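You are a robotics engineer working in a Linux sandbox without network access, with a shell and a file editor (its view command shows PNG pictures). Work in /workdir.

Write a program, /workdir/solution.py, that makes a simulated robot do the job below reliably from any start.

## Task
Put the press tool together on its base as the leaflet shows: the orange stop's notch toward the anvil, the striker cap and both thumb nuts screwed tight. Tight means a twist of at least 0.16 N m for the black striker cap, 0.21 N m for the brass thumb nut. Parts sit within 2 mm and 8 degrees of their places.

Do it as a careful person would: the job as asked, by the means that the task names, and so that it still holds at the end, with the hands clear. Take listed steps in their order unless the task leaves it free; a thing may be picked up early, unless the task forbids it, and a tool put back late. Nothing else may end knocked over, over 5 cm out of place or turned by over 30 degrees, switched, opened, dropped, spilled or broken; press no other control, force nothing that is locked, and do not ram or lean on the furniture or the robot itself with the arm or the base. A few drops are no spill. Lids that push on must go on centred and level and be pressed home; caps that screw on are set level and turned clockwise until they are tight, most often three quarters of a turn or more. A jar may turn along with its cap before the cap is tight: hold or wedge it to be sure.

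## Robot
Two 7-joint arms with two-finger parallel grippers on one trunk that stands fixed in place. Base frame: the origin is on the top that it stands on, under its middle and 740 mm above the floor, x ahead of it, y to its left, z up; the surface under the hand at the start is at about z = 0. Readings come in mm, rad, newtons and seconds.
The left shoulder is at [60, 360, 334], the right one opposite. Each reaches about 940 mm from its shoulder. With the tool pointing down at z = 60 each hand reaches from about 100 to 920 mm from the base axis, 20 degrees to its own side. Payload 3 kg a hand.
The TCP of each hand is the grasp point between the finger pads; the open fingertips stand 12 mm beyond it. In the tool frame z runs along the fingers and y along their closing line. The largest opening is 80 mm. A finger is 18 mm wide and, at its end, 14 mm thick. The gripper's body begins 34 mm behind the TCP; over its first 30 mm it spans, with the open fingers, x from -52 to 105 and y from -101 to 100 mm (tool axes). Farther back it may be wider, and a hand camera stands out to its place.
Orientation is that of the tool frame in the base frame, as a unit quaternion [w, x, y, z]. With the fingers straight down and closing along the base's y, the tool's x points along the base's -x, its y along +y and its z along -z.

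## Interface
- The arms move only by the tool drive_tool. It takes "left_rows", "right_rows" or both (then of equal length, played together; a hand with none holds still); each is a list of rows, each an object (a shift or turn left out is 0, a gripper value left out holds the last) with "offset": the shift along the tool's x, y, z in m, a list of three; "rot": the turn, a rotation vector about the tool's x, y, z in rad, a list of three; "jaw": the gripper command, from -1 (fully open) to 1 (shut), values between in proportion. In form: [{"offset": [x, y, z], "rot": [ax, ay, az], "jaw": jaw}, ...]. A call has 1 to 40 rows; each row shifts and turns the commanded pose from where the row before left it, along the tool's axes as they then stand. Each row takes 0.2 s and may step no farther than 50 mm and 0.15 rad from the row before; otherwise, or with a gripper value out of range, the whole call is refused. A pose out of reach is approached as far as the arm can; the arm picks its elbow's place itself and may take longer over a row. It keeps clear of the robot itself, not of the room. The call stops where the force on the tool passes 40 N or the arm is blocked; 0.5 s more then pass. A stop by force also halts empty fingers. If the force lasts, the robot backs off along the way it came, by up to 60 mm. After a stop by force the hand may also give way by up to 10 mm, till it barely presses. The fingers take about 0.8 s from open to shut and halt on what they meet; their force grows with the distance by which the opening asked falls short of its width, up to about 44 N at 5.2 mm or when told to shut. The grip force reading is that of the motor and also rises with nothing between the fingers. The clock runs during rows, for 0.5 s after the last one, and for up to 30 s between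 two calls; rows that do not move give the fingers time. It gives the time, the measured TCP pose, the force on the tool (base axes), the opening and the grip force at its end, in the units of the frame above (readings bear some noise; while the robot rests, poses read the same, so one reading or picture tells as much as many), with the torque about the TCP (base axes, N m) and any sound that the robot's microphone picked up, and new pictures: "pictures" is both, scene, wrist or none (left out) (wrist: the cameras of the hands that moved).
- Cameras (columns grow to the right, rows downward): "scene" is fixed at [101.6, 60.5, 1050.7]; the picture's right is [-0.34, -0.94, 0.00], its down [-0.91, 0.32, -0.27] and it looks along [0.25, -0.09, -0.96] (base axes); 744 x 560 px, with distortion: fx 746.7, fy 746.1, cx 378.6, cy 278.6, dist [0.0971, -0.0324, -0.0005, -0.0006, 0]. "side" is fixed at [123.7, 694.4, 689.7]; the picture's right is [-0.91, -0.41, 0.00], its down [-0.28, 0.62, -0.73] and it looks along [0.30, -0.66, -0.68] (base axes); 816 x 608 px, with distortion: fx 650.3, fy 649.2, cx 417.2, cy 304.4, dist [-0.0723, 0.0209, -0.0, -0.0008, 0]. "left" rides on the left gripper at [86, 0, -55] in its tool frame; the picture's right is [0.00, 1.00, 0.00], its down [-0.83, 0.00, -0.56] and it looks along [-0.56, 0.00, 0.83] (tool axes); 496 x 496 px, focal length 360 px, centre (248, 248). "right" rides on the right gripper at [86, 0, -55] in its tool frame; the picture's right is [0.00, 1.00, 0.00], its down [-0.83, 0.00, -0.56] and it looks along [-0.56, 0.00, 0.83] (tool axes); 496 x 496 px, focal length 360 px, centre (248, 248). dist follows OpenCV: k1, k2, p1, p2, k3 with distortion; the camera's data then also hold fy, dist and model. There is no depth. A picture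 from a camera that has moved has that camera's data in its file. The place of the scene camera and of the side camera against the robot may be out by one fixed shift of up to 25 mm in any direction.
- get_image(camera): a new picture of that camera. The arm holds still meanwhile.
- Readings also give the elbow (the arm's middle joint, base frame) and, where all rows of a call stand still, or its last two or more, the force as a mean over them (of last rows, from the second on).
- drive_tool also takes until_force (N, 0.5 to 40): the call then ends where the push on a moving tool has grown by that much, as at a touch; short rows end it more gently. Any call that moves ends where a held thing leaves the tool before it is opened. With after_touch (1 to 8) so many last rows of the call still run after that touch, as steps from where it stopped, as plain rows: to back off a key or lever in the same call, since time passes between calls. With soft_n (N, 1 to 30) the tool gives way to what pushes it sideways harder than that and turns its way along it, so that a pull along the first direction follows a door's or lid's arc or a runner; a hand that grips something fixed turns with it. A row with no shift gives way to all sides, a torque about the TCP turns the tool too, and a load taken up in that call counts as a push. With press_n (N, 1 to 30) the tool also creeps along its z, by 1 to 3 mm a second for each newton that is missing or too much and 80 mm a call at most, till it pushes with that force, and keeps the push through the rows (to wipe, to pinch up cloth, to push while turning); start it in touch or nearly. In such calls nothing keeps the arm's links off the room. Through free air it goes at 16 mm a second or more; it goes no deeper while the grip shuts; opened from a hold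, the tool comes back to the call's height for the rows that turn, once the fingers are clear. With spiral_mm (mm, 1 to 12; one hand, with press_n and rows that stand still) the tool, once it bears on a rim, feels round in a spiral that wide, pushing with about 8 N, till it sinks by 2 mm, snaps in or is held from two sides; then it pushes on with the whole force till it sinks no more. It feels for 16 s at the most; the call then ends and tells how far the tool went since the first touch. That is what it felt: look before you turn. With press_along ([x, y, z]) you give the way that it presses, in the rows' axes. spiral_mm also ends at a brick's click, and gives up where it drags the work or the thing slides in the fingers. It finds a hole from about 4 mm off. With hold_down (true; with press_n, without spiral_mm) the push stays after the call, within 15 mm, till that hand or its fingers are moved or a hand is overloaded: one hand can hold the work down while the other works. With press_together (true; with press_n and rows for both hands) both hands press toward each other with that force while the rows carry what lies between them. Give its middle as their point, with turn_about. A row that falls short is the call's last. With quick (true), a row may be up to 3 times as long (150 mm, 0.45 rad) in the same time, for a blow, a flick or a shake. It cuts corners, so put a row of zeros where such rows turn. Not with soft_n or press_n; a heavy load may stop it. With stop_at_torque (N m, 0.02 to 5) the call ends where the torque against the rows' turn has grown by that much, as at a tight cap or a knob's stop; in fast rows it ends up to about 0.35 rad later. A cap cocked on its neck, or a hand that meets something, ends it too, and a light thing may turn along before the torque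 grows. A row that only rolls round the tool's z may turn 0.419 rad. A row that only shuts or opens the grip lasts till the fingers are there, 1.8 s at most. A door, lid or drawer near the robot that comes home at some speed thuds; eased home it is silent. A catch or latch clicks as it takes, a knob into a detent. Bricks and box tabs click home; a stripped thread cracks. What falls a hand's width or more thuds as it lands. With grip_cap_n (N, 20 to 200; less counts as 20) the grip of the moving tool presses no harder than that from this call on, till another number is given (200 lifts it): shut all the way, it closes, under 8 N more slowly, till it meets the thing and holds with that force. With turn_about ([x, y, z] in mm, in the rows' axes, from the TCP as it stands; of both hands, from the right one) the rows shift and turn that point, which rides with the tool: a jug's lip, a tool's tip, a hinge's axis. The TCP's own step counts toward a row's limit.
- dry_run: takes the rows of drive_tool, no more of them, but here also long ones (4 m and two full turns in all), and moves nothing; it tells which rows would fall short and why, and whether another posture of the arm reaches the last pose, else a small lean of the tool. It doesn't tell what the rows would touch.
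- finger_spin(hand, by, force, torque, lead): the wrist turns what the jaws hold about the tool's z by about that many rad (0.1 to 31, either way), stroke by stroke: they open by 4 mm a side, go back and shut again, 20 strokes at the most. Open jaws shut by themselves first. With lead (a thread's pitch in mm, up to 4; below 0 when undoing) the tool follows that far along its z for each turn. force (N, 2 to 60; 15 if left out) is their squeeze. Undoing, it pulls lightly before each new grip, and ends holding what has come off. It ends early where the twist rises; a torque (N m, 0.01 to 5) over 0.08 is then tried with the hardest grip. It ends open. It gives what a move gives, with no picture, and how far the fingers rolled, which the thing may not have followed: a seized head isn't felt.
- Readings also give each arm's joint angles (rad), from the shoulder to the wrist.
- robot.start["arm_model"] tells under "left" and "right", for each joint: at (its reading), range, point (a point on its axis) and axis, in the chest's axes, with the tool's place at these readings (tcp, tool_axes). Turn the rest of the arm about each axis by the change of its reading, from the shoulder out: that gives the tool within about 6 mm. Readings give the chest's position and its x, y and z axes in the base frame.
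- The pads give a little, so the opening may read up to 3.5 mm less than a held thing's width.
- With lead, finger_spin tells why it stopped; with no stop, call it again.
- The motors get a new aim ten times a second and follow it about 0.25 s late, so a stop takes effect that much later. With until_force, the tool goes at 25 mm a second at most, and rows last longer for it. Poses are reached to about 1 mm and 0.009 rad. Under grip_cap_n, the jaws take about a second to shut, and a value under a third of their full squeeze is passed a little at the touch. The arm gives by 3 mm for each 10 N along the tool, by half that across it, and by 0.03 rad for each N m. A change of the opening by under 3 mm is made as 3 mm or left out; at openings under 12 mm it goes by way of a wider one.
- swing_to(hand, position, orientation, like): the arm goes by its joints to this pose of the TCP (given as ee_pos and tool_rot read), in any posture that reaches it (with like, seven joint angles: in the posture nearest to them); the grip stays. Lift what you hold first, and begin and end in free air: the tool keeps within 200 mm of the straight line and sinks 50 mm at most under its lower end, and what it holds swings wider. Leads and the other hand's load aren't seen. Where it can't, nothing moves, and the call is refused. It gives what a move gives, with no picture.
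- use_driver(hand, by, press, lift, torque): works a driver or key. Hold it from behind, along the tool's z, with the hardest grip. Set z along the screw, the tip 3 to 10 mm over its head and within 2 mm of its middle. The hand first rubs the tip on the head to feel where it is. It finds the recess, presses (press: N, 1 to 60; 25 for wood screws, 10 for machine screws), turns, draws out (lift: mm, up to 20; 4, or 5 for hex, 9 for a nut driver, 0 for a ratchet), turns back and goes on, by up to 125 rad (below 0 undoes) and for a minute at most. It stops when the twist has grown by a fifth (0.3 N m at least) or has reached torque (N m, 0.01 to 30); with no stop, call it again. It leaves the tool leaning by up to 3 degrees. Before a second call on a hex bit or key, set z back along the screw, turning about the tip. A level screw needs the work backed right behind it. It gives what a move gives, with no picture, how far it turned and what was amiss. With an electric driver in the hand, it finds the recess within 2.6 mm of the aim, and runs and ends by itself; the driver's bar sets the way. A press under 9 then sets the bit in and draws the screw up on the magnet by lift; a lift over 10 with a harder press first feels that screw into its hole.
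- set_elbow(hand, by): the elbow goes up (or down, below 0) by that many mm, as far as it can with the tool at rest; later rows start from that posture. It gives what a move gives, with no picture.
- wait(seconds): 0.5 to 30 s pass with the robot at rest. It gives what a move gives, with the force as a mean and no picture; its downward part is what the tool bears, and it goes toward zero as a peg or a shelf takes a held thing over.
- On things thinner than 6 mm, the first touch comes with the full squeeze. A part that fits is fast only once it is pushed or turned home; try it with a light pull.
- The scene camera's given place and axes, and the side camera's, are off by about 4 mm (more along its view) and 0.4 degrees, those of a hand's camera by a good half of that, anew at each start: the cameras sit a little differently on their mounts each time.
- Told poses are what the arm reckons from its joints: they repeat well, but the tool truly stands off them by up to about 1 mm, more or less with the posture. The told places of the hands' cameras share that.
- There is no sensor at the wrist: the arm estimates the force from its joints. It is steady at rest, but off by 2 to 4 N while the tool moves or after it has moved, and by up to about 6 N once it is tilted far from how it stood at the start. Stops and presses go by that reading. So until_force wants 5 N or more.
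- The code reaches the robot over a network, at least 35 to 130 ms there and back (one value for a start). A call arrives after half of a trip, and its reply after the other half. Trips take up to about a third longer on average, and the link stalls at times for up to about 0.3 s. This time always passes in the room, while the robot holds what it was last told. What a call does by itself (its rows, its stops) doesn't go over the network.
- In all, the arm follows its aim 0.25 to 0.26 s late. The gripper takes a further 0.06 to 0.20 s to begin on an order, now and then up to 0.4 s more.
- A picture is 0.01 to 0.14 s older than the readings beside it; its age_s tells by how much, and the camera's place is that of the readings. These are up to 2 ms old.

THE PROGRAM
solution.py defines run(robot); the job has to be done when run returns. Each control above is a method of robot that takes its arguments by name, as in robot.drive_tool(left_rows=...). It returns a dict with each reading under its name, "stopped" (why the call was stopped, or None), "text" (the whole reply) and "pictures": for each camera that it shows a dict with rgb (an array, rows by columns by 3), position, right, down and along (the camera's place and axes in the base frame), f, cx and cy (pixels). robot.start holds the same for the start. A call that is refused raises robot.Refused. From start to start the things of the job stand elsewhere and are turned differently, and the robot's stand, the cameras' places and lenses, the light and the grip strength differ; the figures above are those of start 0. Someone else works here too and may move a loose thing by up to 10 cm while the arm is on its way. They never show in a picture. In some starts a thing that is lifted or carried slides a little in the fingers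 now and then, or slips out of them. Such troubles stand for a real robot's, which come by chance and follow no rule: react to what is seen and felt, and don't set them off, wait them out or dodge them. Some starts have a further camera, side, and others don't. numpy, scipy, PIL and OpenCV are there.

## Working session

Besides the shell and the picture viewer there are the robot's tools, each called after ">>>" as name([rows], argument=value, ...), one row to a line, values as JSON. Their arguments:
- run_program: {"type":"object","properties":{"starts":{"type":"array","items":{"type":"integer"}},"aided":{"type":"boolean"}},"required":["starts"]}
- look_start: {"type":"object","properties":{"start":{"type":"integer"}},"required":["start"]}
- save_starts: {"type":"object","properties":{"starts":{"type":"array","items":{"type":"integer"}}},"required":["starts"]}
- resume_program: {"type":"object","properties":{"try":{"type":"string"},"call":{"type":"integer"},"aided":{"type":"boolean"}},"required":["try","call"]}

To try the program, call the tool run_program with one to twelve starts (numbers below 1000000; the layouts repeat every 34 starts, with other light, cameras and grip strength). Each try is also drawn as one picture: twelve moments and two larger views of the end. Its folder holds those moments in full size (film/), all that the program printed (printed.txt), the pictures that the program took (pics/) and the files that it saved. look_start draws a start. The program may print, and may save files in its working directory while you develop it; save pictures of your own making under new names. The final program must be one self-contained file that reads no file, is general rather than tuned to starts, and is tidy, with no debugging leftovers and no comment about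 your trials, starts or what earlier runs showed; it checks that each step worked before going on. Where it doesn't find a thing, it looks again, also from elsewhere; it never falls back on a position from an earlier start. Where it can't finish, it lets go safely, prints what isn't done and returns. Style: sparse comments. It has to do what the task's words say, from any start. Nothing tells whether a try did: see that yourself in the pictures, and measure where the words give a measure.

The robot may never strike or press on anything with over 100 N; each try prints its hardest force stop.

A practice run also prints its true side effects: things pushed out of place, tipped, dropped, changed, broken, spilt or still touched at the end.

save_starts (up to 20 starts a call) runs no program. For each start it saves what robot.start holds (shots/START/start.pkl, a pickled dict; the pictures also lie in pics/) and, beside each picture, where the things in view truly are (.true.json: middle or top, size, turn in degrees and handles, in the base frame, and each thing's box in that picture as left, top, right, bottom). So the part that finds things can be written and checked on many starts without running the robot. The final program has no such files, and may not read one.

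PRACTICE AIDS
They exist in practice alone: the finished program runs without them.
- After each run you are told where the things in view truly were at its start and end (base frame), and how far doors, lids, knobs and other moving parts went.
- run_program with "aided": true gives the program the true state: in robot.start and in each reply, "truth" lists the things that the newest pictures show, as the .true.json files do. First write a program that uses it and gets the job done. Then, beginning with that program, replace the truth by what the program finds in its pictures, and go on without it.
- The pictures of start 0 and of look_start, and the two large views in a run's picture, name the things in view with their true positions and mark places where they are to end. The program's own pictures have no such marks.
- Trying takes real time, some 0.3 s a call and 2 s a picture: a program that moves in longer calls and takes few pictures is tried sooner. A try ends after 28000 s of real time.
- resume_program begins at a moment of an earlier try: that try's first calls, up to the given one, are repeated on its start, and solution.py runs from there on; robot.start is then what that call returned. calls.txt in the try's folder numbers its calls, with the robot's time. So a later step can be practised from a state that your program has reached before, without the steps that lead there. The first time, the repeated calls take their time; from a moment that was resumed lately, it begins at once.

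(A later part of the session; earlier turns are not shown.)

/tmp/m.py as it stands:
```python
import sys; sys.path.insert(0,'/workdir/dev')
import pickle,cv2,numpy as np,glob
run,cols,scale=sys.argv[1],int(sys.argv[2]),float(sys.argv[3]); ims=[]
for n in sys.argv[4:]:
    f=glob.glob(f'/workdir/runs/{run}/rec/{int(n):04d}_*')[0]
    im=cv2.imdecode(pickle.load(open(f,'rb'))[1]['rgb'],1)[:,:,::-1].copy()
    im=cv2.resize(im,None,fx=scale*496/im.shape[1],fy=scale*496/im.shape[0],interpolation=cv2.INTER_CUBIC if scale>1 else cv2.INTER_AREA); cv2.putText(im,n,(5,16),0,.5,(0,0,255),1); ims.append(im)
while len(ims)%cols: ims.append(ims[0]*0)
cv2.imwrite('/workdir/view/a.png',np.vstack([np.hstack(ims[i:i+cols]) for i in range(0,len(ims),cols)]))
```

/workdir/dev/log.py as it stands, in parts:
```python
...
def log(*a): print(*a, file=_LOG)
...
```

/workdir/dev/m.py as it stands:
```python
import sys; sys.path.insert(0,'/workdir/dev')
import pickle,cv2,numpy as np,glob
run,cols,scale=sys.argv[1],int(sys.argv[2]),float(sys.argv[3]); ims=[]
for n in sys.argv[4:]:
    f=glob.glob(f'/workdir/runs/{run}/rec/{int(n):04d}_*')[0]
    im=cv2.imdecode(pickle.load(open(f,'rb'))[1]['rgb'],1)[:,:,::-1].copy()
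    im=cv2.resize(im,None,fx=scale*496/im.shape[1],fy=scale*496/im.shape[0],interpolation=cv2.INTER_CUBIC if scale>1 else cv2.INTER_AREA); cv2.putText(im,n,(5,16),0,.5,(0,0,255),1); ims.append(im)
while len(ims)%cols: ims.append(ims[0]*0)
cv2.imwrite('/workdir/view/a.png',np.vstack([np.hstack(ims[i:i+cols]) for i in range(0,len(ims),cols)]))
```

```bash
cd /workdir; cat > dev/dr.sh <<'E'
grep -E "^DROP|^READY|^!!|^> pick|^< inspect|^< insert|^> put_down|^< find_part -> False|^< GONE" runs/$1/log.txt | sed -E 's/s0\.[0-9]+ sh[^>]*true tilt ([0-9]+)>/tt\1>/; s/s0\.[0-9]+ sh[^>]*>/>/; s/\[<.*\]//; s/leg\([^)]*\)//g; s/askew 0.0 //; s/ +/ /g; s/\.[0-9]//g; s/; trying again//; s/< inspect/I/; s/> pick <[^>]*>/P/; s/> put_down [a-z]*/D/; s/ kept [0-9]*s//; s/tilt //' | grep -v "on purpose" | cut -c1-90 | tr '\n' '|' | sed 's/DROP /\nDROP /g' | cut -c1-${2:-600}; echo
E
for s in 63 67; do echo == $s; bash dev/dr.sh 029_start$s 900; done
```

```text
== 63
I <plate [291 213 18] 6 tt6>|I <stripper [167 164 18. ] 0 tt0>|P grip(38 0 lie 0) |READY cap lie 0|!! the right arm was stopped on its way: stopped (right hand): the arm was blocked (arm ne|READY cap lie 0|
DROP cap [400 91 96]|I <cap [459 98 17] 128 tt128>|I <cap [458 97 17] 128 tt128>|!! no hand can take the cap|I <cap [274 280 17] 128 tt128> [] DROPPED 5s|I <cap [373 310. 18] 90 tt128> [] DROPPED 2s|!! no hand can take the cap|I <cap [263 310 18] 90 tt128> [] DROPPED 4s|I <cap [372 310 18] 90 tt128> [] DROPPED 3s|!! FAILED cap the cap was not found|P grip(32 0 lie 0) |READY nut lie 0|
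DROP nut [ 224 -183 97]|I <nut [ 158 -232 8. ] 180 tt180>|P grip(32 1 lie 2) |!! the fingers did not get round the nut: stopped in row 1 (right hand): the arm was block|P grip(32 1 lie 2) |D|I <nut [484 247 15] lie 1>|P grip(31 6 lie 1) |READY nut lie 1|
DROP nut [ 217 -178 77]|< GONE |I <dowel [ 301 -110 41. ] 0 tt0>|I <nut [ 224. -183. 15] 90 tt90>|P grip(31 1 lie 1) |READY nut lie 1|D|I <nut [ 226 -183 0. ]>|!! ok nut|P grip(72 0 lie 0) |READY stop lie 0|
DROP stop [200 -9. 74]|I <stop [271 -48 6. ] 0 tt0>|I <cap [259 306 16. ] 0 tt128> [] DROPPED 7s|I <dowel [169 108 25] 90 tt0>|P grip(8 1 lie 0) |< find_part -> False <dowel [ 301 -110 41. ] 0 tt0> 0s|I <dowel [146 92 25] 90 tt0>|I <stop [271 -48 6. ] 0 tt0>|I <cap [375. 304 18] 90 tt128> [] DROPPED 8s|I <cap [374 371 18] 90 tt128> [] DROPPED 9s|I <cap [367 273 17] 128 tt128> [] DROPPED 9s|< GONE |!! no hand can take the stop|I <stop [270 -48 6. ] 0 tt0>|I <cap [461 75. 16. ] 180 tt128> [] DROPPED 3s|!! no hand can take the stop|I <stop [271 -48 6. ] 0 tt0>|!! no hand can take the stop|I <stop [271 -48 6. ] 0 tt0>|I <cap [374 435 18] 90 tt128> [] DROPPED 6s|!! no hand can take the stop|I <stop [271 -48 6. ] 0 tt0>|!! no hand can take the stop|I <stop [271 -48 6. ] 0 tt0>|!! no hand can take the stop|I <stop [271 -48 6. ] 0 tt0>|!! no hand can take the stop|I <stop [271 -48 6. ] 0 tt0>|!!
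DROP anvil [200 16 103]|I <anvil [210 33 11. ] 180 tt180>|I <cap [263 318 17] 128 tt128>|P grip(30 1 lie 2) |D|I <anvil [ 355 -249. 14] lie 1>|P grip(30 2 lie 1) |D|I <anvil [ 347 -259 0. ]>|P grip(30 0 lie 0) |READY anvil lie 0|
DROP anvil [200 16 104]|I <anvil [226 2 14] 90 tt90>|P grip(30 6 lie 1) |D|I <anvil [ 336 -256 14] lie 1>|P grip(30 1 lie 1) |READY anvil lie 1|D|I <anvil [ 349 -258 0. ]>|!! ok anvil|

== 67
I <plate [157 96 10. ] 0 tt0>|I <stripper [350 258 18. ] 0 tt0>|P grip(38 1 lie 0) |< find_part -> False <cap [ 197. -268 16. ] 0 tt0> 0s|< GONE |I <cap [ 183 -181 16. ] 0 tt0>|P grip(38 0 lie 0) |READY cap lie 0|
DROP cap [ 274 -311 77]|I <cap [ 305 -265 17] 128 tt128>|P grip(429310728144406 12 lie 2) |D|I <cap [ 411 -510 27. ] lie 2>|P grip(38 2 lie 2) |READY cap lie 2|
DROP cap [400 90 82]|I <cap [396 130 17] 128 tt128>|P grip(38 1 lie 2) |READY cap lie 2|
DROP cap [397 84 83]|I <cap [387 66 17] 128 tt128>|P grip(38 2 lie 2) |READY cap lie 2|
DROP cap [ 321. -483 68]|I <cap [ 320 -464 17] 128 tt128>|P grip(38 1 lie 2) |READY cap lie 2|D|I <cap [424 62 27. ] lie 2>|!! ok cap|P grip(32 0 lie 0) |READY nut lie 0|
DROP nut [ 200 -186 63. ]|I <nut [ 180 -157 8. ] 0 tt0>|P grip(32 0 lie 0) |READY nut lie 0|
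DROP nut [ 275 -336 97]|I <nut [ 164 -380 8. ] 0 s10 sh10 n76 t08 c04 err [0 1 0. ] true tilt 0>|P grip(26 0 lie 0) |D|I <spring [ 475 -485 -0]>|P grip(20 1 lie 0) |D|I <punch [ 475 -311 0. ]>|I <nut [ 164 -380 8. ] 0 tt0>|!! no hand can take the nut|I <nut [ 164 -380 8. ] 0 tt0>|!! no hand can take the nut|I <nut [ 164 -380 8. ] 0 tt0>|!! no hand can take the nut|I <nut [ 164 -380 8. ] 0 tt0>|!! no hand can take the nut|I <nut [ 164 -380 8. ] 0 tt0>|!! no hand can take the nut|I <nut [ 164 -380 8. ] 0 tt0>|!! no hand can take the nut|I <nut [ 164 -380 8. ] 0 tt0>|!! no hand can take the nut|I <nut [ 164 -380 8. ] 0 tt0>|!! no hand can take the nut|I <nut [ 164 -381. 8. ] 0 tt0>|!! no hand can take the nut|I <nut [ 164 -380 8. ] 0 tt0>|!! no hand can take the nut|I <nut [ 164 -380 8. ] 0 tt0>|!! no hand can take the nut|I <nut [ 164 -380 8. ] 0 tt0>|!! no hand can take the nut|I <nut [ 1
DROP stop [ 349 -511 59]|I <stop [ 276 -469 10] 90 tt90>|P grip(72 1 lie 2) |D|I <stop [ 299 -511 0. ]>|P grip(72 0 lie 0) |READY stop lie 0|
DROP stop [ 274 -486 59]|I <stop [ 247 -485 10] 90 tt90>|P grip(72 1 lie 2) |D|I <stop [ 298. -511 0. ]>|P grip(72 0 lie 0) |READY stop lie 0|D|I <stop [ 298 -511 0. ]>|!! ok stop|P grip(30 0 lie 0) |READY anvil lie 0|
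DROP anvil [ 274 -336 68]|I <anvil [ 235 -314. 11. ] 0 tt0>|P grip(30 0 lie 0) |READY anvil lie 0|
DROP anvil [ 274 -335 83]|I <anvil [ 274. -335 11. ] 0 tt0>|P grip(30 0 lie 0) |READY anvil lie 0|D|I <anvil [298 63 0. ]>|!! ok anvil|
```

```bash
cd /workdir; grep -n -B2 -A8 "GONE" runs/029_start63/log.txt | head -40 | cut -c1-220; grep -n "no hand can take" runs/029_start63/log.txt | head -4; grep -n -A12 "^DROP stop" runs/029_start63/log.txt | grep pic; grep -n -A22 "^DROP cap" runs/029_start63/log.txt | grep pic;  grep -n "blocked" runs/029_start63/log.txt | cut -c1-250
```

```text
413-  #294 pic left
414-> search []
415:< GONE [<dowel [ 351.7 -380.6   23. ] tilt 0 s0.71 sh0.71 n123 t0.80 c0.39 err [-0.3  0.4  0. ] true tilt 0> <dowel [ 361.3 -419.1   23. ] tilt 0 s0.68 sh0.70 n127 t0.77 c0.40 err [0.3 0.9 0. ] true tilt 0>]
416-< inventory {'nut': 1, 'cap': 1, 'dowel': 2} missing {'nut': 1, 'cap': 1, 'dowel': 2} -738.5 745.0 0.3s
417-  #295 t663.1 swing l [ 332.9 -149.6  213.1] F [-2.7  1.5  2.1] Tz -0.13 gap 79.9 0.0   
418-  #296 pic left
419-  #297 t666.9 swing l [265.9 -33.7 213.2] F [0.  0.  1.7] Tz -0.14 gap 79.9 0.1   
420-  #298 pic left
421-  #299 t670.3 swing l [ 189.1 -110.8  213.1] F [1.7 2.1 2.6] Tz -0.13 gap 79.9 0.0   
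422-  #300 pic left
423-< inspect <dowel [ 301.9 -110.1   41. ] tilt 0 s0.52 sh0.52 n84 t1.00 c0.44 err [-50.1 270.9  18. ] true tilt 0> [<dowel [ 301.9 -110.1   41. ] tilt 0 s0.68 sh0.71 n52 t1.00 c0.75 err [-50.1 270.9  18. ] true tilt 0>
--
613-  #434 pic right
614-> search []
615:< GONE [<dowel [146.8  92.1  25.9] tilt 90 s0.69 sh0.69 n64 t1.00 c0.43 err [-205.2  473.1    2.9] true tilt 0>]
616-< inventory {'cap': 1, 'dowel': 1} missing {'cap': 1} -738.5 745.0 1.2s
617-     <dowel [ 354.6 -377.2   23. ] tilt 0 s0.54 sh0.66 n58 t0.61 c0.28 err [2.6 3.8 0. ] true tilt 0>
618-!! no hand can take the stop; trying again
619-> recover seat:stop
620-  #435 t1082.5 wait r [378.  137.1 222.5] F [ 0.1 -0.6  0.2] Tz -0.12 gap 29.6 0.0 {'seconds': 1.0}  
621-< direct_pick -> None 1.7s
622-> set_aside <stop [271.2 -48.8   6. ] tilt 0 s0.88 sh0.88 n137 t0.96 c0.12 err [ 0.2 -0.8  0. ] true tilt 0>
623-> find_near [271.2 -48.8   0. ]
149:!! no hand can take the cap; trying again
189:!! no hand can take the cap; trying again
618:!! no hand can take the stop; trying again
661:!! no hand can take the stop; trying again
497-  #355 pic right
118-  #84 pic left
123-  #86 pic left
127-  #90 pic right
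88:  #61 t132.9 swing r [ 381.6 -556.4  139.3] F [-0.1  1.8  0.7] Tz -0.32 gap 37.4 35.0  the arm was blocked (arm near the robot's body); the command 
89:!! the right arm was stopped on its way: stopped (right hand): the arm was blocked (arm near the robot's body); the commanded pose is now the measured one; trying again
332:  #236 t549.5 drive r [ 169.2 -237.7   27.5] F [ 3.5 -0.7 -1. ] Tz -0.11 gap 54.1 0.1 {'until_force': 12} the arm was blocked (forearm on something outside); the comm 
336:!! the fingers did not get round the nut: stopped in row 1 (right hand): the arm was blocked (forearm on something outside); the commanded pose is now the measured one; trying again
```

```bash
cd /workdir; python3 dev/m.py 029_start63 3 1 294 296 86 90 355 $(ls runs/029_start63/rec | awk -F_ '$1>355{print $1+0}' | head -1); sed -n '78,90p;322,334p' runs/029_start63/log.txt | cut -c1-200
```

```text
  #51 t129.9 swing r [ 388.2 -573.5  133.4] F [-0.5  1.5 -1.3] Tz -0.15 gap 37.4 34.5   
  #52 REFUSED swing_to it found no way there; nothing moved [ 291.4 -602.4  143.3] [-2.27, 0.24, 0.81, 2.97, -1.33, -0.51, 1.74]
  #53 REFUSED swing_to it found no way there; nothing moved [ 340.  -595.2  136. ] [-1.97, 0.2, 0.78, 2.95, -1.05, -0.46, 1.68]
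  #54 t130.9 swing r [ 364.6 -585.6  134.3] F [-0.3  1.4  1.1] Tz -0.33 gap 37.4 34.7   
  #55 REFUSED swing_to it found no way there; nothing moved [ 340.  -595.2  136. ] [-1.97, 0.2, 0.78, 2.95, -1.05, -0.46, 1.68]
  #56 REFUSED swing_to it found no way there; nothing moved [ 352.  -590.4  134.7] [-1.88, 0.19, 0.75, 2.94, -1.0, -0.45, 1.68]
  #57 REFUSED swing_to it found no way there; nothing moved [ 410.7 -364.9  142.9] [-1.43, -0.06, 1.0, 2.91, -1.37, -0.34, 1.54]
  #58 REFUSED swing_to it found no way there; nothing moved [ 411.5 -473.   146.2] [-1.61, 0.06, 0.86, 2.93, -1.16, -0.39, 1.61]
  #59 REFUSED swing_to it found no way there; nothing moved [ 394.3 -530.2  142.2] [-1.7, 0.12, 0.79, 2.93, -1.05, -0.42, 1.64]
  #60 t132.1 swing r [ 380.6 -558.3  138.1] F [-0.7  0.3 -0.8] Tz -0.11 gap 37.4 35.3   
  #61 t132.9 swing r [ 381.6 -556.4  139.3] F [-0.1  1.8  0.7] Tz -0.32 gap 37.4 35.0  the arm was blocked (arm near the robot's body); the command 
!! the right arm was stopped on its way: stopped (right hand): the arm was blocked (arm near the robot's body); the commanded pose is now the measured one; trying again
> recover seat:cap
< direct_pick -> None 1.4s
< direct_pick -> [leg(left 0.6 gap 53) grip(31 6.0 askew 0.0 lie 1) leg(left 1.6 gap 39)] 0.2s
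> pick <nut [ 158.8 -232.5    8. ] tilt 180 s0.51 sh0.51 n71 t0.89 c0.03 err [-1.2  0.5  0. ] true tilt 180> leg(right 7.1 gap 54) grip(32 1.7 askew 0.0 lie 2) leg(right 3.2 gap 46)
  #230 t536.4 drive r [ 528.3 -360.   625.2] F [-1.   0.9  2.1] Tz -0.19 gap 54.1 0.0   
  #231 t539.5 swing l [527.8 360.1 625.8] F [0.  1.3 3.7] Tz -0.12 gap 79.9 0.0   
  #232 t542.2 swing r [ 537.3 -464.1  276. ] F [1.3 1.4 1.4] Tz -0.19 gap 54.1 0.1   
  #233 t545.7 swing r [ 163.5 -230.5   44.3] F [ 1.5 -3.9  1.9] Tz -0.17 gap 54.1 0.0   
  #234 pic right
< find_part -> True <nut [ 159.4 -233.2    8. ] tilt 180 s0.58 sh0.58 n96 t0.83 c0.12 err [-0.6 -0.2  0. ] true tilt 180> 0.1s
  #235 t546.7 drive r [ 164.5 -232.1   44.1] F [ 3.5 -2.3 -0.3] Tz -0.05 gap 54.1 0.1   
  #236 t549.5 drive r [ 169.2 -237.7   27.5] F [ 3.5 -0.7 -1. ] Tz -0.11 gap 54.1 0.1 {'until_force': 12} the arm was blocked (forearm on something outside); the comm 
  #237 pic right
< find_part -> True <nut [ 159.2 -233.2    8. ] tilt 180 s0.69 sh0.69 n97 t0.83 c0.13 err [-0.8 -0.2  0. ] true tilt 180> 0.1s
```

View /workdir/view/a.png

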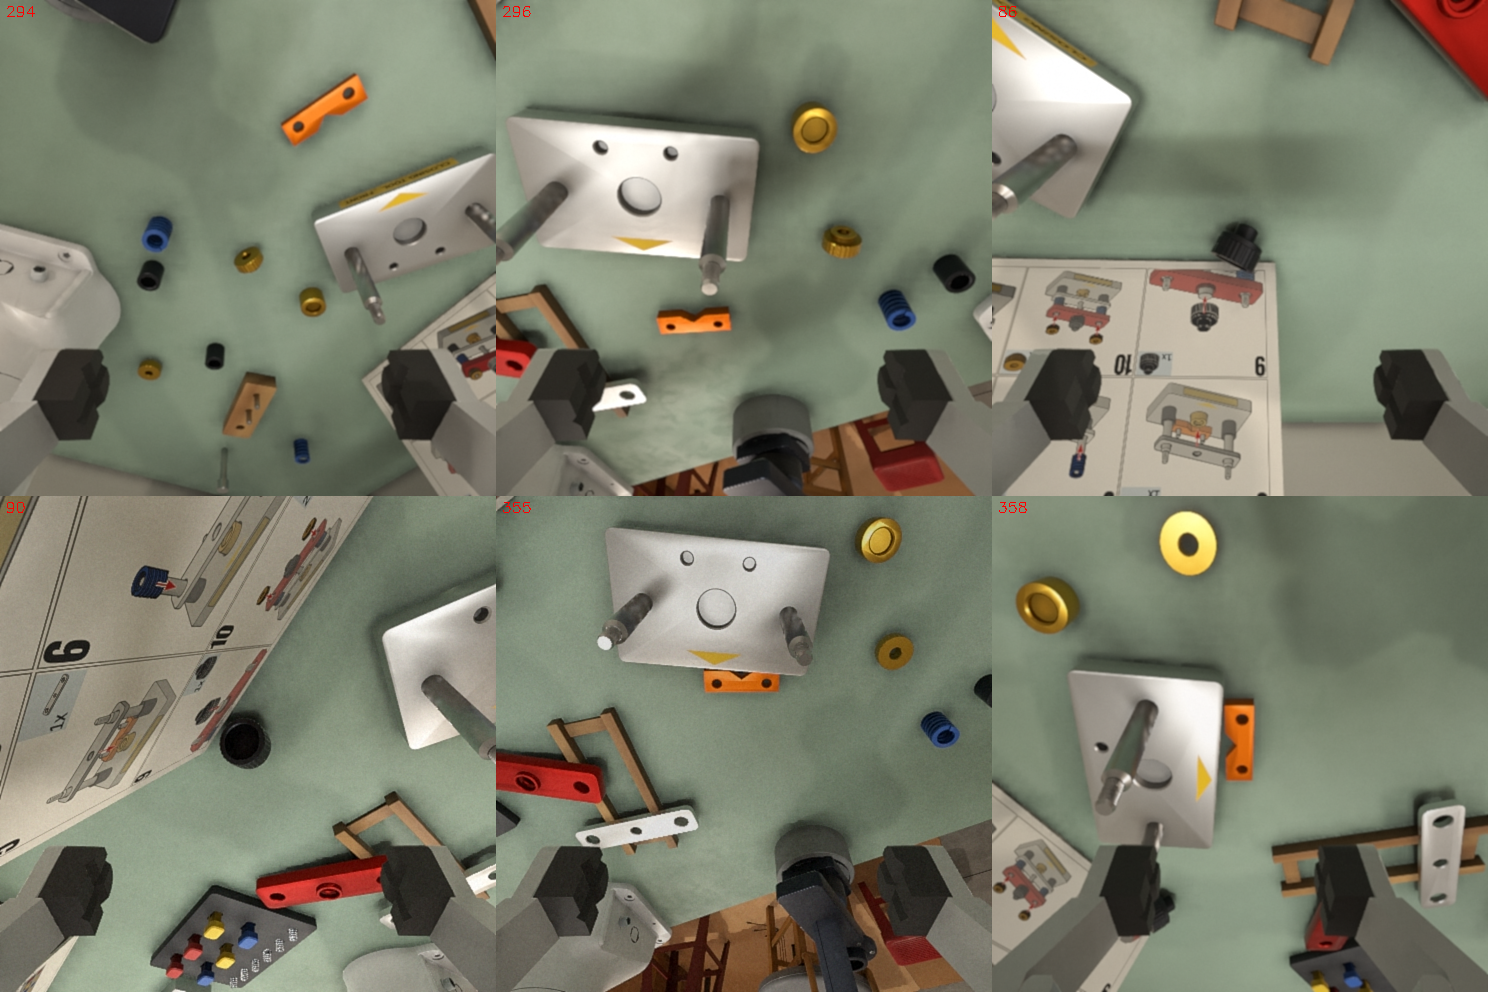

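```bash
cd /workdir; wc -l src/*; grep -n "def gone" -A40 src/*.py | head -120
```

```text
   116 src/00_head.py
   199 src/10_shapes.py
   106 src/20_arm.py
   244 src/25_plan.py
   192 src/30_picture.py
   159 src/40_hand.py
   116 src/45_rig.py
   378 src/50_find.py
   217 src/60_carry.py
   539 src/70_job.py
  2266 total
src/70_job.py:43:    def gone(self, pictures):
src/70_job.py-44-        """The loose things that the pictures fail to show where they were."""
src/70_job.py-45-        things = self.loose("block", *GRIPS)
src/70_job.py-46-        shares = [tint_shares(t.kind, t.pose, [self.view(p, t) for p in pictures if p.overlooks(t.middle)]) for t in things]
src/70_job.py-47-        return [t for t, (tinted, _, views) in zip(things, shares) if views > 0.6 and tinted < 0.2]
src/70_job.py-48-
src/70_job.py-49-    def forget(self, *things):
src/70_job.py-50-        self.room.things = [t for t in self.room.things if t not in things]
src/70_job.py-51-
src/70_job.py-52-    def take_stock(self):
src/70_job.py-53-        pictures = survey(self.rig)
src/70_job.py-54-        for leaflet in leaflets(self.room, pictures):
src/70_job.py-55-            self.room.things += [Thing("leaflet", leaflet.pose, 12.0), leaflet_stand(leaflet)]
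src/70_job.py-56-        inventory(self.room, pictures, self.unaccounted())
src/70_job.py-57-        self.room.things += clutter(self.room, pictures)
src/70_job.py-58-        for plate in self.loose(*PLATES):
src/70_job.py-59-            self.inspect(plate)
src/70_job.py-60-        for shift in (0, 110, -110):
src/70_job.py-61-            if self.missing():
src/70_job.py-62-                self.search(sweep(self.rig, shift) if shift else pictures)
src/70_job.py-63-        if not self.room.of("base"):
src/70_job.py-64-            raise Trouble("the base was not found")
src/70_job.py-65-        self.base.doubt = 1.0
src/70_job.py-66-
src/70_job.py-67-    def inspect(self, part):
src/70_job.py-68-        """Looks at a part from several sides, as one view hardly tells how it lies; forgets it if it isn't there."""
src/70_job.py-69-        turns = (0, 2.1, -2.1) if part.kind in FALLS else (1.57, -1.57)
src/70_job.py-70-        pictures = [p for turn in turns for p in self.rig.look_at(part.middle, 290, part.pose.yaw + turn)]
src/70_job.py-71-        views = [self.view(p, part) for p in pictures]
src/70_job.py-72-        if not views and not part.lie:
src/70_job.py-73-            return
src/70_job.py-74-        if part.kind in FALLS:
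src/70_job.py-75-            others, middle = [t for t in self.room.things if t is not part], part.middle[:2]
src/70_job.py-76-            tries = [t for p in pictures[:2] for t in fallen_sightings(part.kind, p, middle - 45, middle + 45, self.room, others)[:6]]
src/70_job.py-77-            seen = max((Sighting(part.kind, t.pose, views, 3.0) for t in [part] + tries if views), key=lambda t: t.merit, default=None)
src/70_job.py-78-        else:
src/70_job.py-79-            seen = plate_sighting(part.kind, part.pose, views, 8.0)
src/70_job.py-80-        if seen and seen.score > 0.3:
src/70_job.py-81-            part.pose, part.doubt = seen.pose, 2.0
src/70_job.py-82-        elif part.kind in FALLS or seen.score < 0.2:
src/70_job.py-83-            self.forget(part)
```

```bash
cd /workdir; cat src/00_head.py src/10_shapes.py src/20_arm.py
```

```text
"""Puts the press tool together on its base, in the leaflet's order.

Lengths are in mm and angles in rad, in the robot's base frame unless a name says otherwise.
"""
import collections
import contextlib
import copy
import functools
import heapq
import itertools

import cv2
import numpy as np
from scipy import fft
from scipy.spatial.transform import Rotation

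UP = np.array([0.0, 0.0, 1.0])
TOOL_DOWN = np.diag([-1.0, 1.0, -1.0])


class Trouble(Exception):
    """A step that did not work out."""


class Hopeless(Exception):
    """A step that is not worth another try."""


def vec(*values):
    return np.array(values, float)


def unit(v):
    return v / np.maximum(np.linalg.norm(v, axis=-1, keepdims=True), 1e-9)


def wrap(angle, period=2 * np.pi):
    return (angle + period / 2) % period - period / 2


def ramp(values, zero, one):
    return np.clip((values - zero) / (one - zero), 0, 1)


def axis_turn(angle, i, j):
    angle = np.asarray(angle, float)
    rot = np.zeros(angle.shape + (3, 3))
    rot[..., 3 - i - j, 3 - i - j] = 1
    rot[..., i, i] = rot[..., j, j] = np.cos(angle)
    rot[..., j, i] = np.sin(angle)
    rot[..., i, j] = -rot[..., j, i]
    return rot


def rot_x(angle):
    return axis_turn(angle, 1, 2)


def rot_y(angle):
    return axis_turn(angle, 2, 0)


def rot_z(angle):
    return axis_turn(angle, 0, 1)


def from_rotvec(v):
    return Rotation.from_rotvec(v).as_matrix()


def to_rotvec(rot):
    return Rotation.from_matrix(rot).as_rotvec()


def apply(rot, v):
    return (rot @ np.asarray(v, float)[..., None])[..., 0]


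class Pose:
    """A place and a turn; `a @ b` chains poses and `a(points)` carries points out of a's frame."""

    def __init__(self, pos=(0, 0, 0), rot=None):
        self.pos = np.array(pos, float)
        self.rot = np.eye(3) if rot is None else np.array(rot, float)

    def __matmul__(self, other):
        return Pose(self(other.pos), self.rot @ other.rot)

    def __call__(self, points):
        return np.asarray(points, float) @ self.rot.T + self.pos

    def inverse(self):
        return Pose(-self.rot.T @ self.pos, self.rot.T)

    def moved(self, shift):
        return Pose(self.pos + shift, self.rot)

    def toward(self, other, share):
        turn = from_rotvec(share * to_rotvec(self.rot.T @ other.rot))
        return Pose(self.pos + share * (other.pos - self.pos), self.rot @ turn)

    def apart(self, other):
        """Distance and angle to another pose."""
        return np.linalg.norm(other.pos - self.pos), np.linalg.norm(to_rotvec(self.rot.T @ other.rot))

    @property
    def yaw(self):
        return np.arctan2(self.rot[1, 0], self.rot[0, 0])

    @property
    def tilt(self):
        return np.arccos(np.clip(self.rot[2, 2], -1, 1))


def flat_pose(x, y, z=0.0, yaw=0.0):
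    return Pose((x, y, z), rot_z(yaw))


# ---------------------------------------------------------------- shapes

class Solid:
    """An upright prism whose outline is a rectangle with round corners, or a circle."""

    def __init__(self, half_x, half_y, corner, z0, z1, x=0.0, y=0.0, bevel=0.5):
        self.centre = vec(x, y, (z0 + z1) / 2)
        self.half = vec(half_x, half_y, (z1 - z0) / 2)
        self.corner, self.bevel, self.z0, self.z1 = corner, bevel, z0, z1
        self.round = corner == half_x == half_y

    def distance(self, points):
        d = np.abs(points - self.centre) - self.half
        dx, dy, dz = d[..., 0] + self.corner, d[..., 1] + self.corner, d[..., 2]
        side = np.hypot(np.maximum(dx, 0), np.maximum(dy, 0)) + np.minimum(np.maximum(dx, dy), 0) - self.corner
        return np.hypot(np.maximum(side, 0), np.maximum(dz, 0)) + np.minimum(np.maximum(side, dz), 0)

    def hides(self, points, eye, grow):
        """Which points lie in or behind the solid, grown by a margin, as seen from the eye."""
        start, ray = points - self.centre, eye - points + 1e-9
        half = self.half + grow - (0 if self.round else 0.3 * self.corner * vec(1, 1, 0))
        a, b = (-half - start) / ray, (half - start) / ray
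        enter = functools.reduce(np.maximum, np.minimum(a, b).T, 0)
        leave = functools.reduce(np.minimum, np.maximum(a, b).T, 1)
        hidden = enter < leave
        if self.round:
            nearest = -(start[:, :2] * ray[:, :2]).sum(1) / (ray[:, :2] ** 2).sum(1)
            at = start + np.clip(nearest, enter, np.maximum(enter, leave))[:, None] * ray
            hidden &= np.hypot(at[:, 0], at[:, 1]) < half[0]
        return hidden

    @functools.lru_cache(maxsize=256)
    def outline(self, step):
        """Points round the outline at z = 0, with their outward normals."""
        core = self.half[:2] - self.corner
        points, normals = [], []
        for k, signs in enumerate(((1, 1), (-1, 1), (-1, -1), (1, -1))):
            count = max(int(self.corner * np.pi / 2 / step + 0.5), 5 if self.round else 1)
            angle = (k + (np.arange(count) + 0.5) / count) * np.pi / 2
            arc = np.c_[np.cos(angle), np.sin(angle)]
            count = int(2 * core[k % 2] / step)
            out = rot_z((k + 1) * np.pi / 2)[:2, 0]
            run = np.outer((np.arange(count) + 0.5) / max(count, 1) * 2 * core[k % 2], (-out[1], out[0]))
            points += [core * signs + self.corner * arc, core * signs + self.corner * out + run]
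            normals += [arc, np.tile(out, (count, 1))]
        points, normals = np.concatenate(points) + self.centre[:2], np.concatenate(normals)
        return np.c_[points, np.zeros(len(points))], np.c_[normals, np.zeros(len(points))]

    def silhouette(self, eye, step):
        """Points and tangents of the outer contour as seen from the eye."""
        ring, out = self.outline(step)
        facing = ((eye - ring) * out).sum(1)
        points, tangents = [], []
        for z, up in ((self.z1, 1), (self.z0, -1)):
            height = (eye[2] - z) * up
            on = facing * height < 0
            normal = unit(abs(height) * out[on] + np.abs(facing[on, None]) * up * UP)
            points.append(ring[on] + z * UP + self.bevel * (normal - out[on] - up * UP))
            tangents.append(np.cross(UP, out[on]))
        away = np.hypot(*(eye - self.centre)[:2])
        if self.round and away > self.corner:
            bearing = np.arctan2(*(eye - self.centre)[1::-1])
            view = max(away / np.linalg.norm(eye - self.centre), 0.2)
            heights = np.arange(self.z0 + 1.5, self.z1 - 1, step / view)
            for side in (1, -1):
                foot = self.centre * (1, 1, 0) + self.corner * rot_z(bearing + side * np.arccos(self.corner / away))[:, 0]
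                points.append(foot + np.outer(heights, UP))
                tangents.append(np.tile(UP, (len(heights), 1)))
        return np.concatenate(points), np.concatenate(tangents)


def drum(radius, z0, z1, x=0.0, y=0.0, bevel=0.5):
    return Solid(radius, radius, radius, z0, z1, x, y, bevel)


def rim(solid, step=2.0):
    ring, out = solid.outline(step)
    return ring + solid.z1 * UP, np.cross(UP, out)


def circle(radius, z, x=0.0, y=0.0):
    return rim(drum(radius, z, z, x, y))


def stroke(*corners, step=2.0):
    points, tangents = [], []
    for a, b in zip(np.array(corners[:-1], float), np.array(corners[1:], float)):
        count = max(int(np.linalg.norm(b - a) / step), 2)
        points.append(a + np.outer((np.arange(count) + 0.5) / count, b - a))
        tangents.append(np.tile(unit(b - a), (count, 1)))
    return np.concatenate(points), np.concatenate(tangents)


class Shape:
    """Solids, and marks on them such as the rims of holes. The origin is the middle of the foot."""

    def __init__(self, solids, marks=(), step=2.0, cut=None):
        self.solids, self.marks, self.step, self.cut = solids, marks, step, cut
        self.height = max((s.z1 for s in solids), default=0)
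        self.radius = max((np.hypot(*s.centre[:2]) + np.hypot(*(s.half[:2] - s.corner)) + s.corner
                           for s in solids), default=0)
        self.round = all(s.round and not s.centre[:2].any() for s in solids)

    def distance(self, points):
        return np.min([s.distance(points) for s in self.solids], axis=0)

    def corners(self):
        return np.concatenate([s.outline(8.0)[0] + z * UP for s in self.solids for z in (s.z0, s.z1)])

    def hides(self, points, eye, grow):
        hidden = np.zeros(len(points), bool)
        for s in self.solids:
            hidden |= s.hides(points, eye, grow)
        return hidden

    def edges(self, eye):
        """Points and tangents of the edges that the eye sees."""
        parts = [s.silhouette(eye, self.step) for s in self.solids] + list(self.marks)
        points, tangents = (np.concatenate(column) for column in zip(*parts))
        shown = ~self.hides(points, eye, -0.9)
        if self.cut:
            shown &= self.cut.distance(points) > 0
        return points[shown], tangents[shown]


POST_X, POST_TOP, BASE_TOP = 60.0, 122.0, 24.0
DOWEL_X, DOWEL_Y = 24.0, 36.0
BLOCK_HOLES, RACK_TOP = (-46.0, -6.0, 34.0), 14.0

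SHAPES = {
    "base": Shape(
        [Solid(85, 52, 6.3, 0, BASE_TOP, bevel=1.2)]
        + [drum(r, z0, z1, s * POST_X) for s in (1, -1) for r, z0, z1 in ((8, BASE_TOP, 101), (4.9, 101, POST_TOP - 0.5))],
        [stroke((-25, -36, BASE_TOP), (25, -36, BASE_TOP), (0, -48, BASE_TOP), (-25, -36, BASE_TOP)),
         rim(Solid(84.6, 51.6, 6, 0, BASE_TOP - 0.4), 4.0), circle(16.5, BASE_TOP)]
        + [circle(5.4, BASE_TOP, s * DOWEL_X, DOWEL_Y) for s in (1, -1)], step=3.0, cut=Solid(90, 60, 0, -1, 10)),
    "anvil": Shape([drum(14.9, 0, 22, bevel=0.8)], [circle(9.5, 22)]),
    "dowel": Shape([drum(3.95, 0, 34, bevel=1.0)], [circle(3.6, 34)], step=1.2),
    "stop": Shape([Solid(35.9, 10.8, 0.5, 0, 12, bevel=0.2)],
                  [stroke((-11.5, -10.3, z), (0, -1.5, z), (11.5, -10.3, z)) for z in (0, 12)]
                  + [circle(5.1, z, s * DOWEL_X, 2) for s in (1, -1) for z in (0, 12)], cut=Solid(12, 0.7, 0, -1, 13, y=-11.1)),
    "collar": Shape([drum(12.9, 0, 26, bevel=0.8)], [circle(9.1, z) for z in (0, 26)]),
    "stripper": Shape([Solid(78, 18, 7, 0, 8)], [circle(7.6, 8)] + [circle(9.5, 8, s * POST_X) for s in (1, -1)], step=3.0),
    "spring": Shape([drum(12.8, 0.6, 32, bevel=0.1)], [circle(8.6, z) for z in (0.6, 32)]),
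    "plate": Shape([Solid(80, 22.9, 7.6, 0, 14), drum(13.8, 14, 20, bevel=1.2)],
                   [circle(11.3, 20)] + [circle(9.4, 14, s * POST_X) for s in (1, -1)], step=3.0),
    "punch": Shape([drum(5.9, 0, 52.5), drum(9.9, 52.5, 67)], [circle(9.6, 67)], step=1.5),
    "cap": Shape([drum(18.9, 0, 20, bevel=1.3), drum(9, 20, 32, bevel=1.0)], [circle(14.3, 0)]),
    "nut": Shape([drum(15.9, 5, 16), drum(9, 0, 5)], [circle(5.5, z) for z in (0, 16)]),
    "block": Shape([Solid(70, 23, 3.3, 0, 20)], [circle(6, 20, x) for x in BLOCK_HOLES], step=3.0),
    "rack": Shape([Solid(6, 105, 0.5, 0, 14, x=s * 30) for s in (1, -1)]
                  + [Solid(24, 6, 0.5, 0, 8, y=s * 90) for s in (1, -1)], step=4.0),
    "leaflet": Shape([Solid(210, 148.5, 0.5, -4, 0, y=148.5)], step=8.0),
}
LEAFLET_LEAN = np.radians(62)

# The ways in which a part may lie: upright first, then as it may be left after slipping from the fingers.
ON_SIDE, ON_HEAD = rot_y(np.pi / 2), rot_y(np.pi)
FALLS = {"dowel": [ON_SIDE], "collar": [ON_SIDE], "spring": [ON_SIDE], "punch": [rot_y(np.pi / 2 - 0.076), ON_HEAD],
         "anvil": [ON_SIDE, ON_HEAD], "nut": [ON_SIDE, ON_HEAD], "cap": [ON_SIDE, rot_y(2.24), ON_HEAD],
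         "stop": [ON_SIDE @ rot_z(np.pi / 2), ON_SIDE @ rot_z(-np.pi / 2)]}
LIES = {kind: [np.eye(3)] + FALLS.get(kind, []) for kind in SHAPES}


def resting(kind, rot):
    """The pose in which a part, turned so, touches the table with its middle over the origin."""
    shape = SHAPES[kind]
    return Pose(np.r_[-shape.height / 2 * rot[:2, 2], -(shape.corners @ rot[2]).min()], rot)


class Thing:
    """A shape somewhere in the room; `doubt` is the margin that the arms keep to it."""

    def __init__(self, kind, pose, doubt=2.0, shape=None):
        self.kind, self.pose, self.doubt = kind, pose, doubt
        self.shape = shape or SHAPES[kind]

    @property
    def middle(self):
        return self.pose(self.shape.height / 2 * UP)

    @property
    def lie(self):
        return int(np.argmax([rot[2] @ self.pose.rot[2] for rot in LIES[self.kind]]))

    @property
    def slant(self):
        """How far it is tilted out of its lie."""
        return np.arccos(min(LIES[self.kind][self.lie][2] @ self.pose.rot[2], 1))

    def distance(self, points):
        return self.shape.distance(self.pose.inverse()(points)) - self.doubt

    def hides(self, points, eye, grow=1.0):
        inverse = self.pose.inverse()
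        return self.shape.hides(inverse(points), inverse(eye), grow)


# ---------------------------------------------------------------- arm kinematics

UPPER_ARM = vec(82.5, 0, 316)
FOREARM = vec(-82.5, 0, 384)
WRIST_TO_TCP = vec(-88, 0, 207)

# Balls round the links: the joint whose frame carries each, its centre there and its radius.
SHOULDER_BALLS = [(0, 0, y, 0, 58) for y in (-72, -25, 25, 72)] + [(0, 0, -45, -75, 55), (1, 0, 45, 75, 55)]
UPPER_BALLS = ([(2, 0, 0, z, 57) for z in (120, 165, 210)] + [(2, 40, 35, 265, 55)]
               + [(3, 0, y, 0, 56) for y in (-55, 0, 55)] + [(3, -45, -30, 50, 55)])
FORE_BALLS = ([(3, -82.5, 0, z, 57) for z in (110, 160)] + [(4, 0, -35, -175, 52)]
              + [(4, 0, -80, z, 36) for z in (-140, -100, -60)])
WRIST_BALLS = ([(4, 0, y, 0, 50) for y in (-80, -40, 5)] + [(5, -45, 0, 0, 48)]
               + [(5, -88, 0, z, 47) for z in (-35, 5, 45, 75)])
LINK_BALLS = np.array(SHOULDER_BALLS + UPPER_BALLS + FORE_BALLS + WRIST_BALLS, float)
FIRST_UPPER = len(SHOULDER_BALLS)
FIRST_FORE = FIRST_UPPER + len(UPPER_BALLS)
FIRST_WRIST = FIRST_FORE + len(FORE_BALLS)


class Arm:
    """Kinematics of one arm. Postures use the right arm's signs and may come in batches."""

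    def __init__(self, model, chest):
        self.shoulder = np.add(chest, model["point"][0])
        side = np.sign(model["axis"][0][2])
        self.signs = vec(side, 1, side, 1, side, 1, side)
        self.low, self.high = np.sort(np.array(model["range"]) * self.signs[:, None], axis=1).T
        self.shunned = np.zeros((0, 7))

    def frames(self, q):
        """Places and turns of the seven joints; the last is the tool's."""
        rots = [rot_z(q[..., 0])]
        for i in range(1, 7):
            rots.append(rots[-1] @ (rot_y if i % 2 else rot_z)(q[..., i]))
        elbow = self.shoulder + rots[2] @ UPPER_ARM
        wrist = elbow + rots[3] @ FOREARM
        shoulder = np.broadcast_to(self.shoulder, elbow.shape)
        places = [shoulder, shoulder, shoulder, elbow, wrist, wrist, wrist + rots[5] @ WRIST_TO_TCP]
        return np.stack(places, -2), np.stack(rots, -3)

    def tool(self, q):
        places, rots = self.frames(q)
        return Pose(places[6], rots[6])

    def balls(self, q):
        places, rots = self.frames(q)
        joint = LINK_BALLS[:, 0].astype(int)
        return places[..., joint, :] + apply(rots[..., joint, :, :], LINK_BALLS[:, 1:4])

    def slack(self, q):
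        return np.minimum(q - self.low, self.high - q).min(-1)

    def folded(self, q):
        """From 0 to 1, how closely the forearm is folded in toward the shoulder."""
        return ramp(q[:, 3], 2.65, 2.8) * ramp(np.abs(q[:, 2]), 0.8, 1.2)

    def postures(self, pose, step=0.05):
        """All postures that reach a pose, sampled along the last joint."""
        q7 = np.tile(np.arange(self.low[6], self.high[6], step), 2)
        branch = np.repeat([1, -1], len(q7) // 2)
        rot6 = pose.rot @ rot_z(-q7)
        span = apply(rot6.transpose(0, 2, 1), pose.pos - self.shoulder) - WRIST_TO_TCP
        upper, fore = np.linalg.norm(UPPER_ARM), np.linalg.norm(FOREARM)
        straight = np.arctan2(UPPER_ARM[0], UPPER_ARM[2]) - np.arctan2(FOREARM[0], FOREARM[2])
        with np.errstate(invalid="ignore"):
            q4 = straight + np.arccos(((span ** 2).sum(1) - upper ** 2 - fore ** 2) / (2 * upper * fore))
            span4 = rot_y(-q4) @ UPPER_ARM + FOREARM
            q6 = branch * np.arccos(span4[:, 2] / np.hypot(span[:, 0], span[:, 2]))
        q6 = wrap(q6 - np.arctan2(span[:, 0], span[:, 2]))
        span5 = apply(rot_y(q6), span)
        q5 = wrap(np.arctan2(span4[:, 1], span4[:, 0]) - np.arctan2(span5[:, 1], span5[:, 0]))
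        rot3 = rot6 @ rot_y(-q6) @ rot_z(-q5) @ rot_y(-q4)
        found = []
        for s in (1, -1):
            q1 = np.arctan2(s * rot3[:, 1, 2], s * rot3[:, 0, 2])
            q2 = s * np.arccos(np.clip(rot3[:, 2, 2], -1, 1))
            q3 = np.arctan2(s * rot3[:, 2, 1], -s * rot3[:, 2, 0])
            found.append(np.stack([q1, q2, q3, q4, q5, q6, q7], 1))
        found = np.concatenate(found)
        found = found[np.isfinite(found).all(1)]
        return found[self.slack(found) > 0]

    def follow(self, q, pose):
        """The postures nearest to q that reach a nearby pose, and which of them do."""
        for _ in range(5):
            places, rots = self.frames(q)
            miss = np.c_[(pose.pos - places[:, 6]) / 300, to_rotvec(pose.rot @ rots[:, 6].transpose(0, 2, 1))]
            if np.abs(miss).max() < 2e-3:
                break
            axes = np.stack([rots[:, i, :, 1 if i % 2 else 2] for i in range(7)], 1)
            slopes = np.concatenate([np.cross(axes, places[:, 6:] - places) / 300, axes], -1)
            gram = slopes.transpose(0, 2, 1) @ slopes + 1e-4 * np.eye(6)
            q = q + np.clip((slopes @ np.linalg.solve(gram, miss[..., None]))[..., 0], -0.3, 0.3)
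        return q, np.abs(miss).max(1) < 2e-3

    def hops(self, a, b):
        """Cuts the straight way between two postures into parts on which the tool moves and tilts evenly."""
        share = np.linspace(0, 1, 9)[:, None]
        places, rots = (values[:, 6] for values in self.frames(a + share * (b - a)))
        bulge, sway = (np.linalg.norm(v - v[0] - share * (v[-1] - v[0]), axis=1).max() for v in (places, rots[:, 2]))
        if bulge < 30 and sway < 0.14:
            return [b]
        return self.hops(a, (a + b) / 2) + self.hops((a + b) / 2, b)
```

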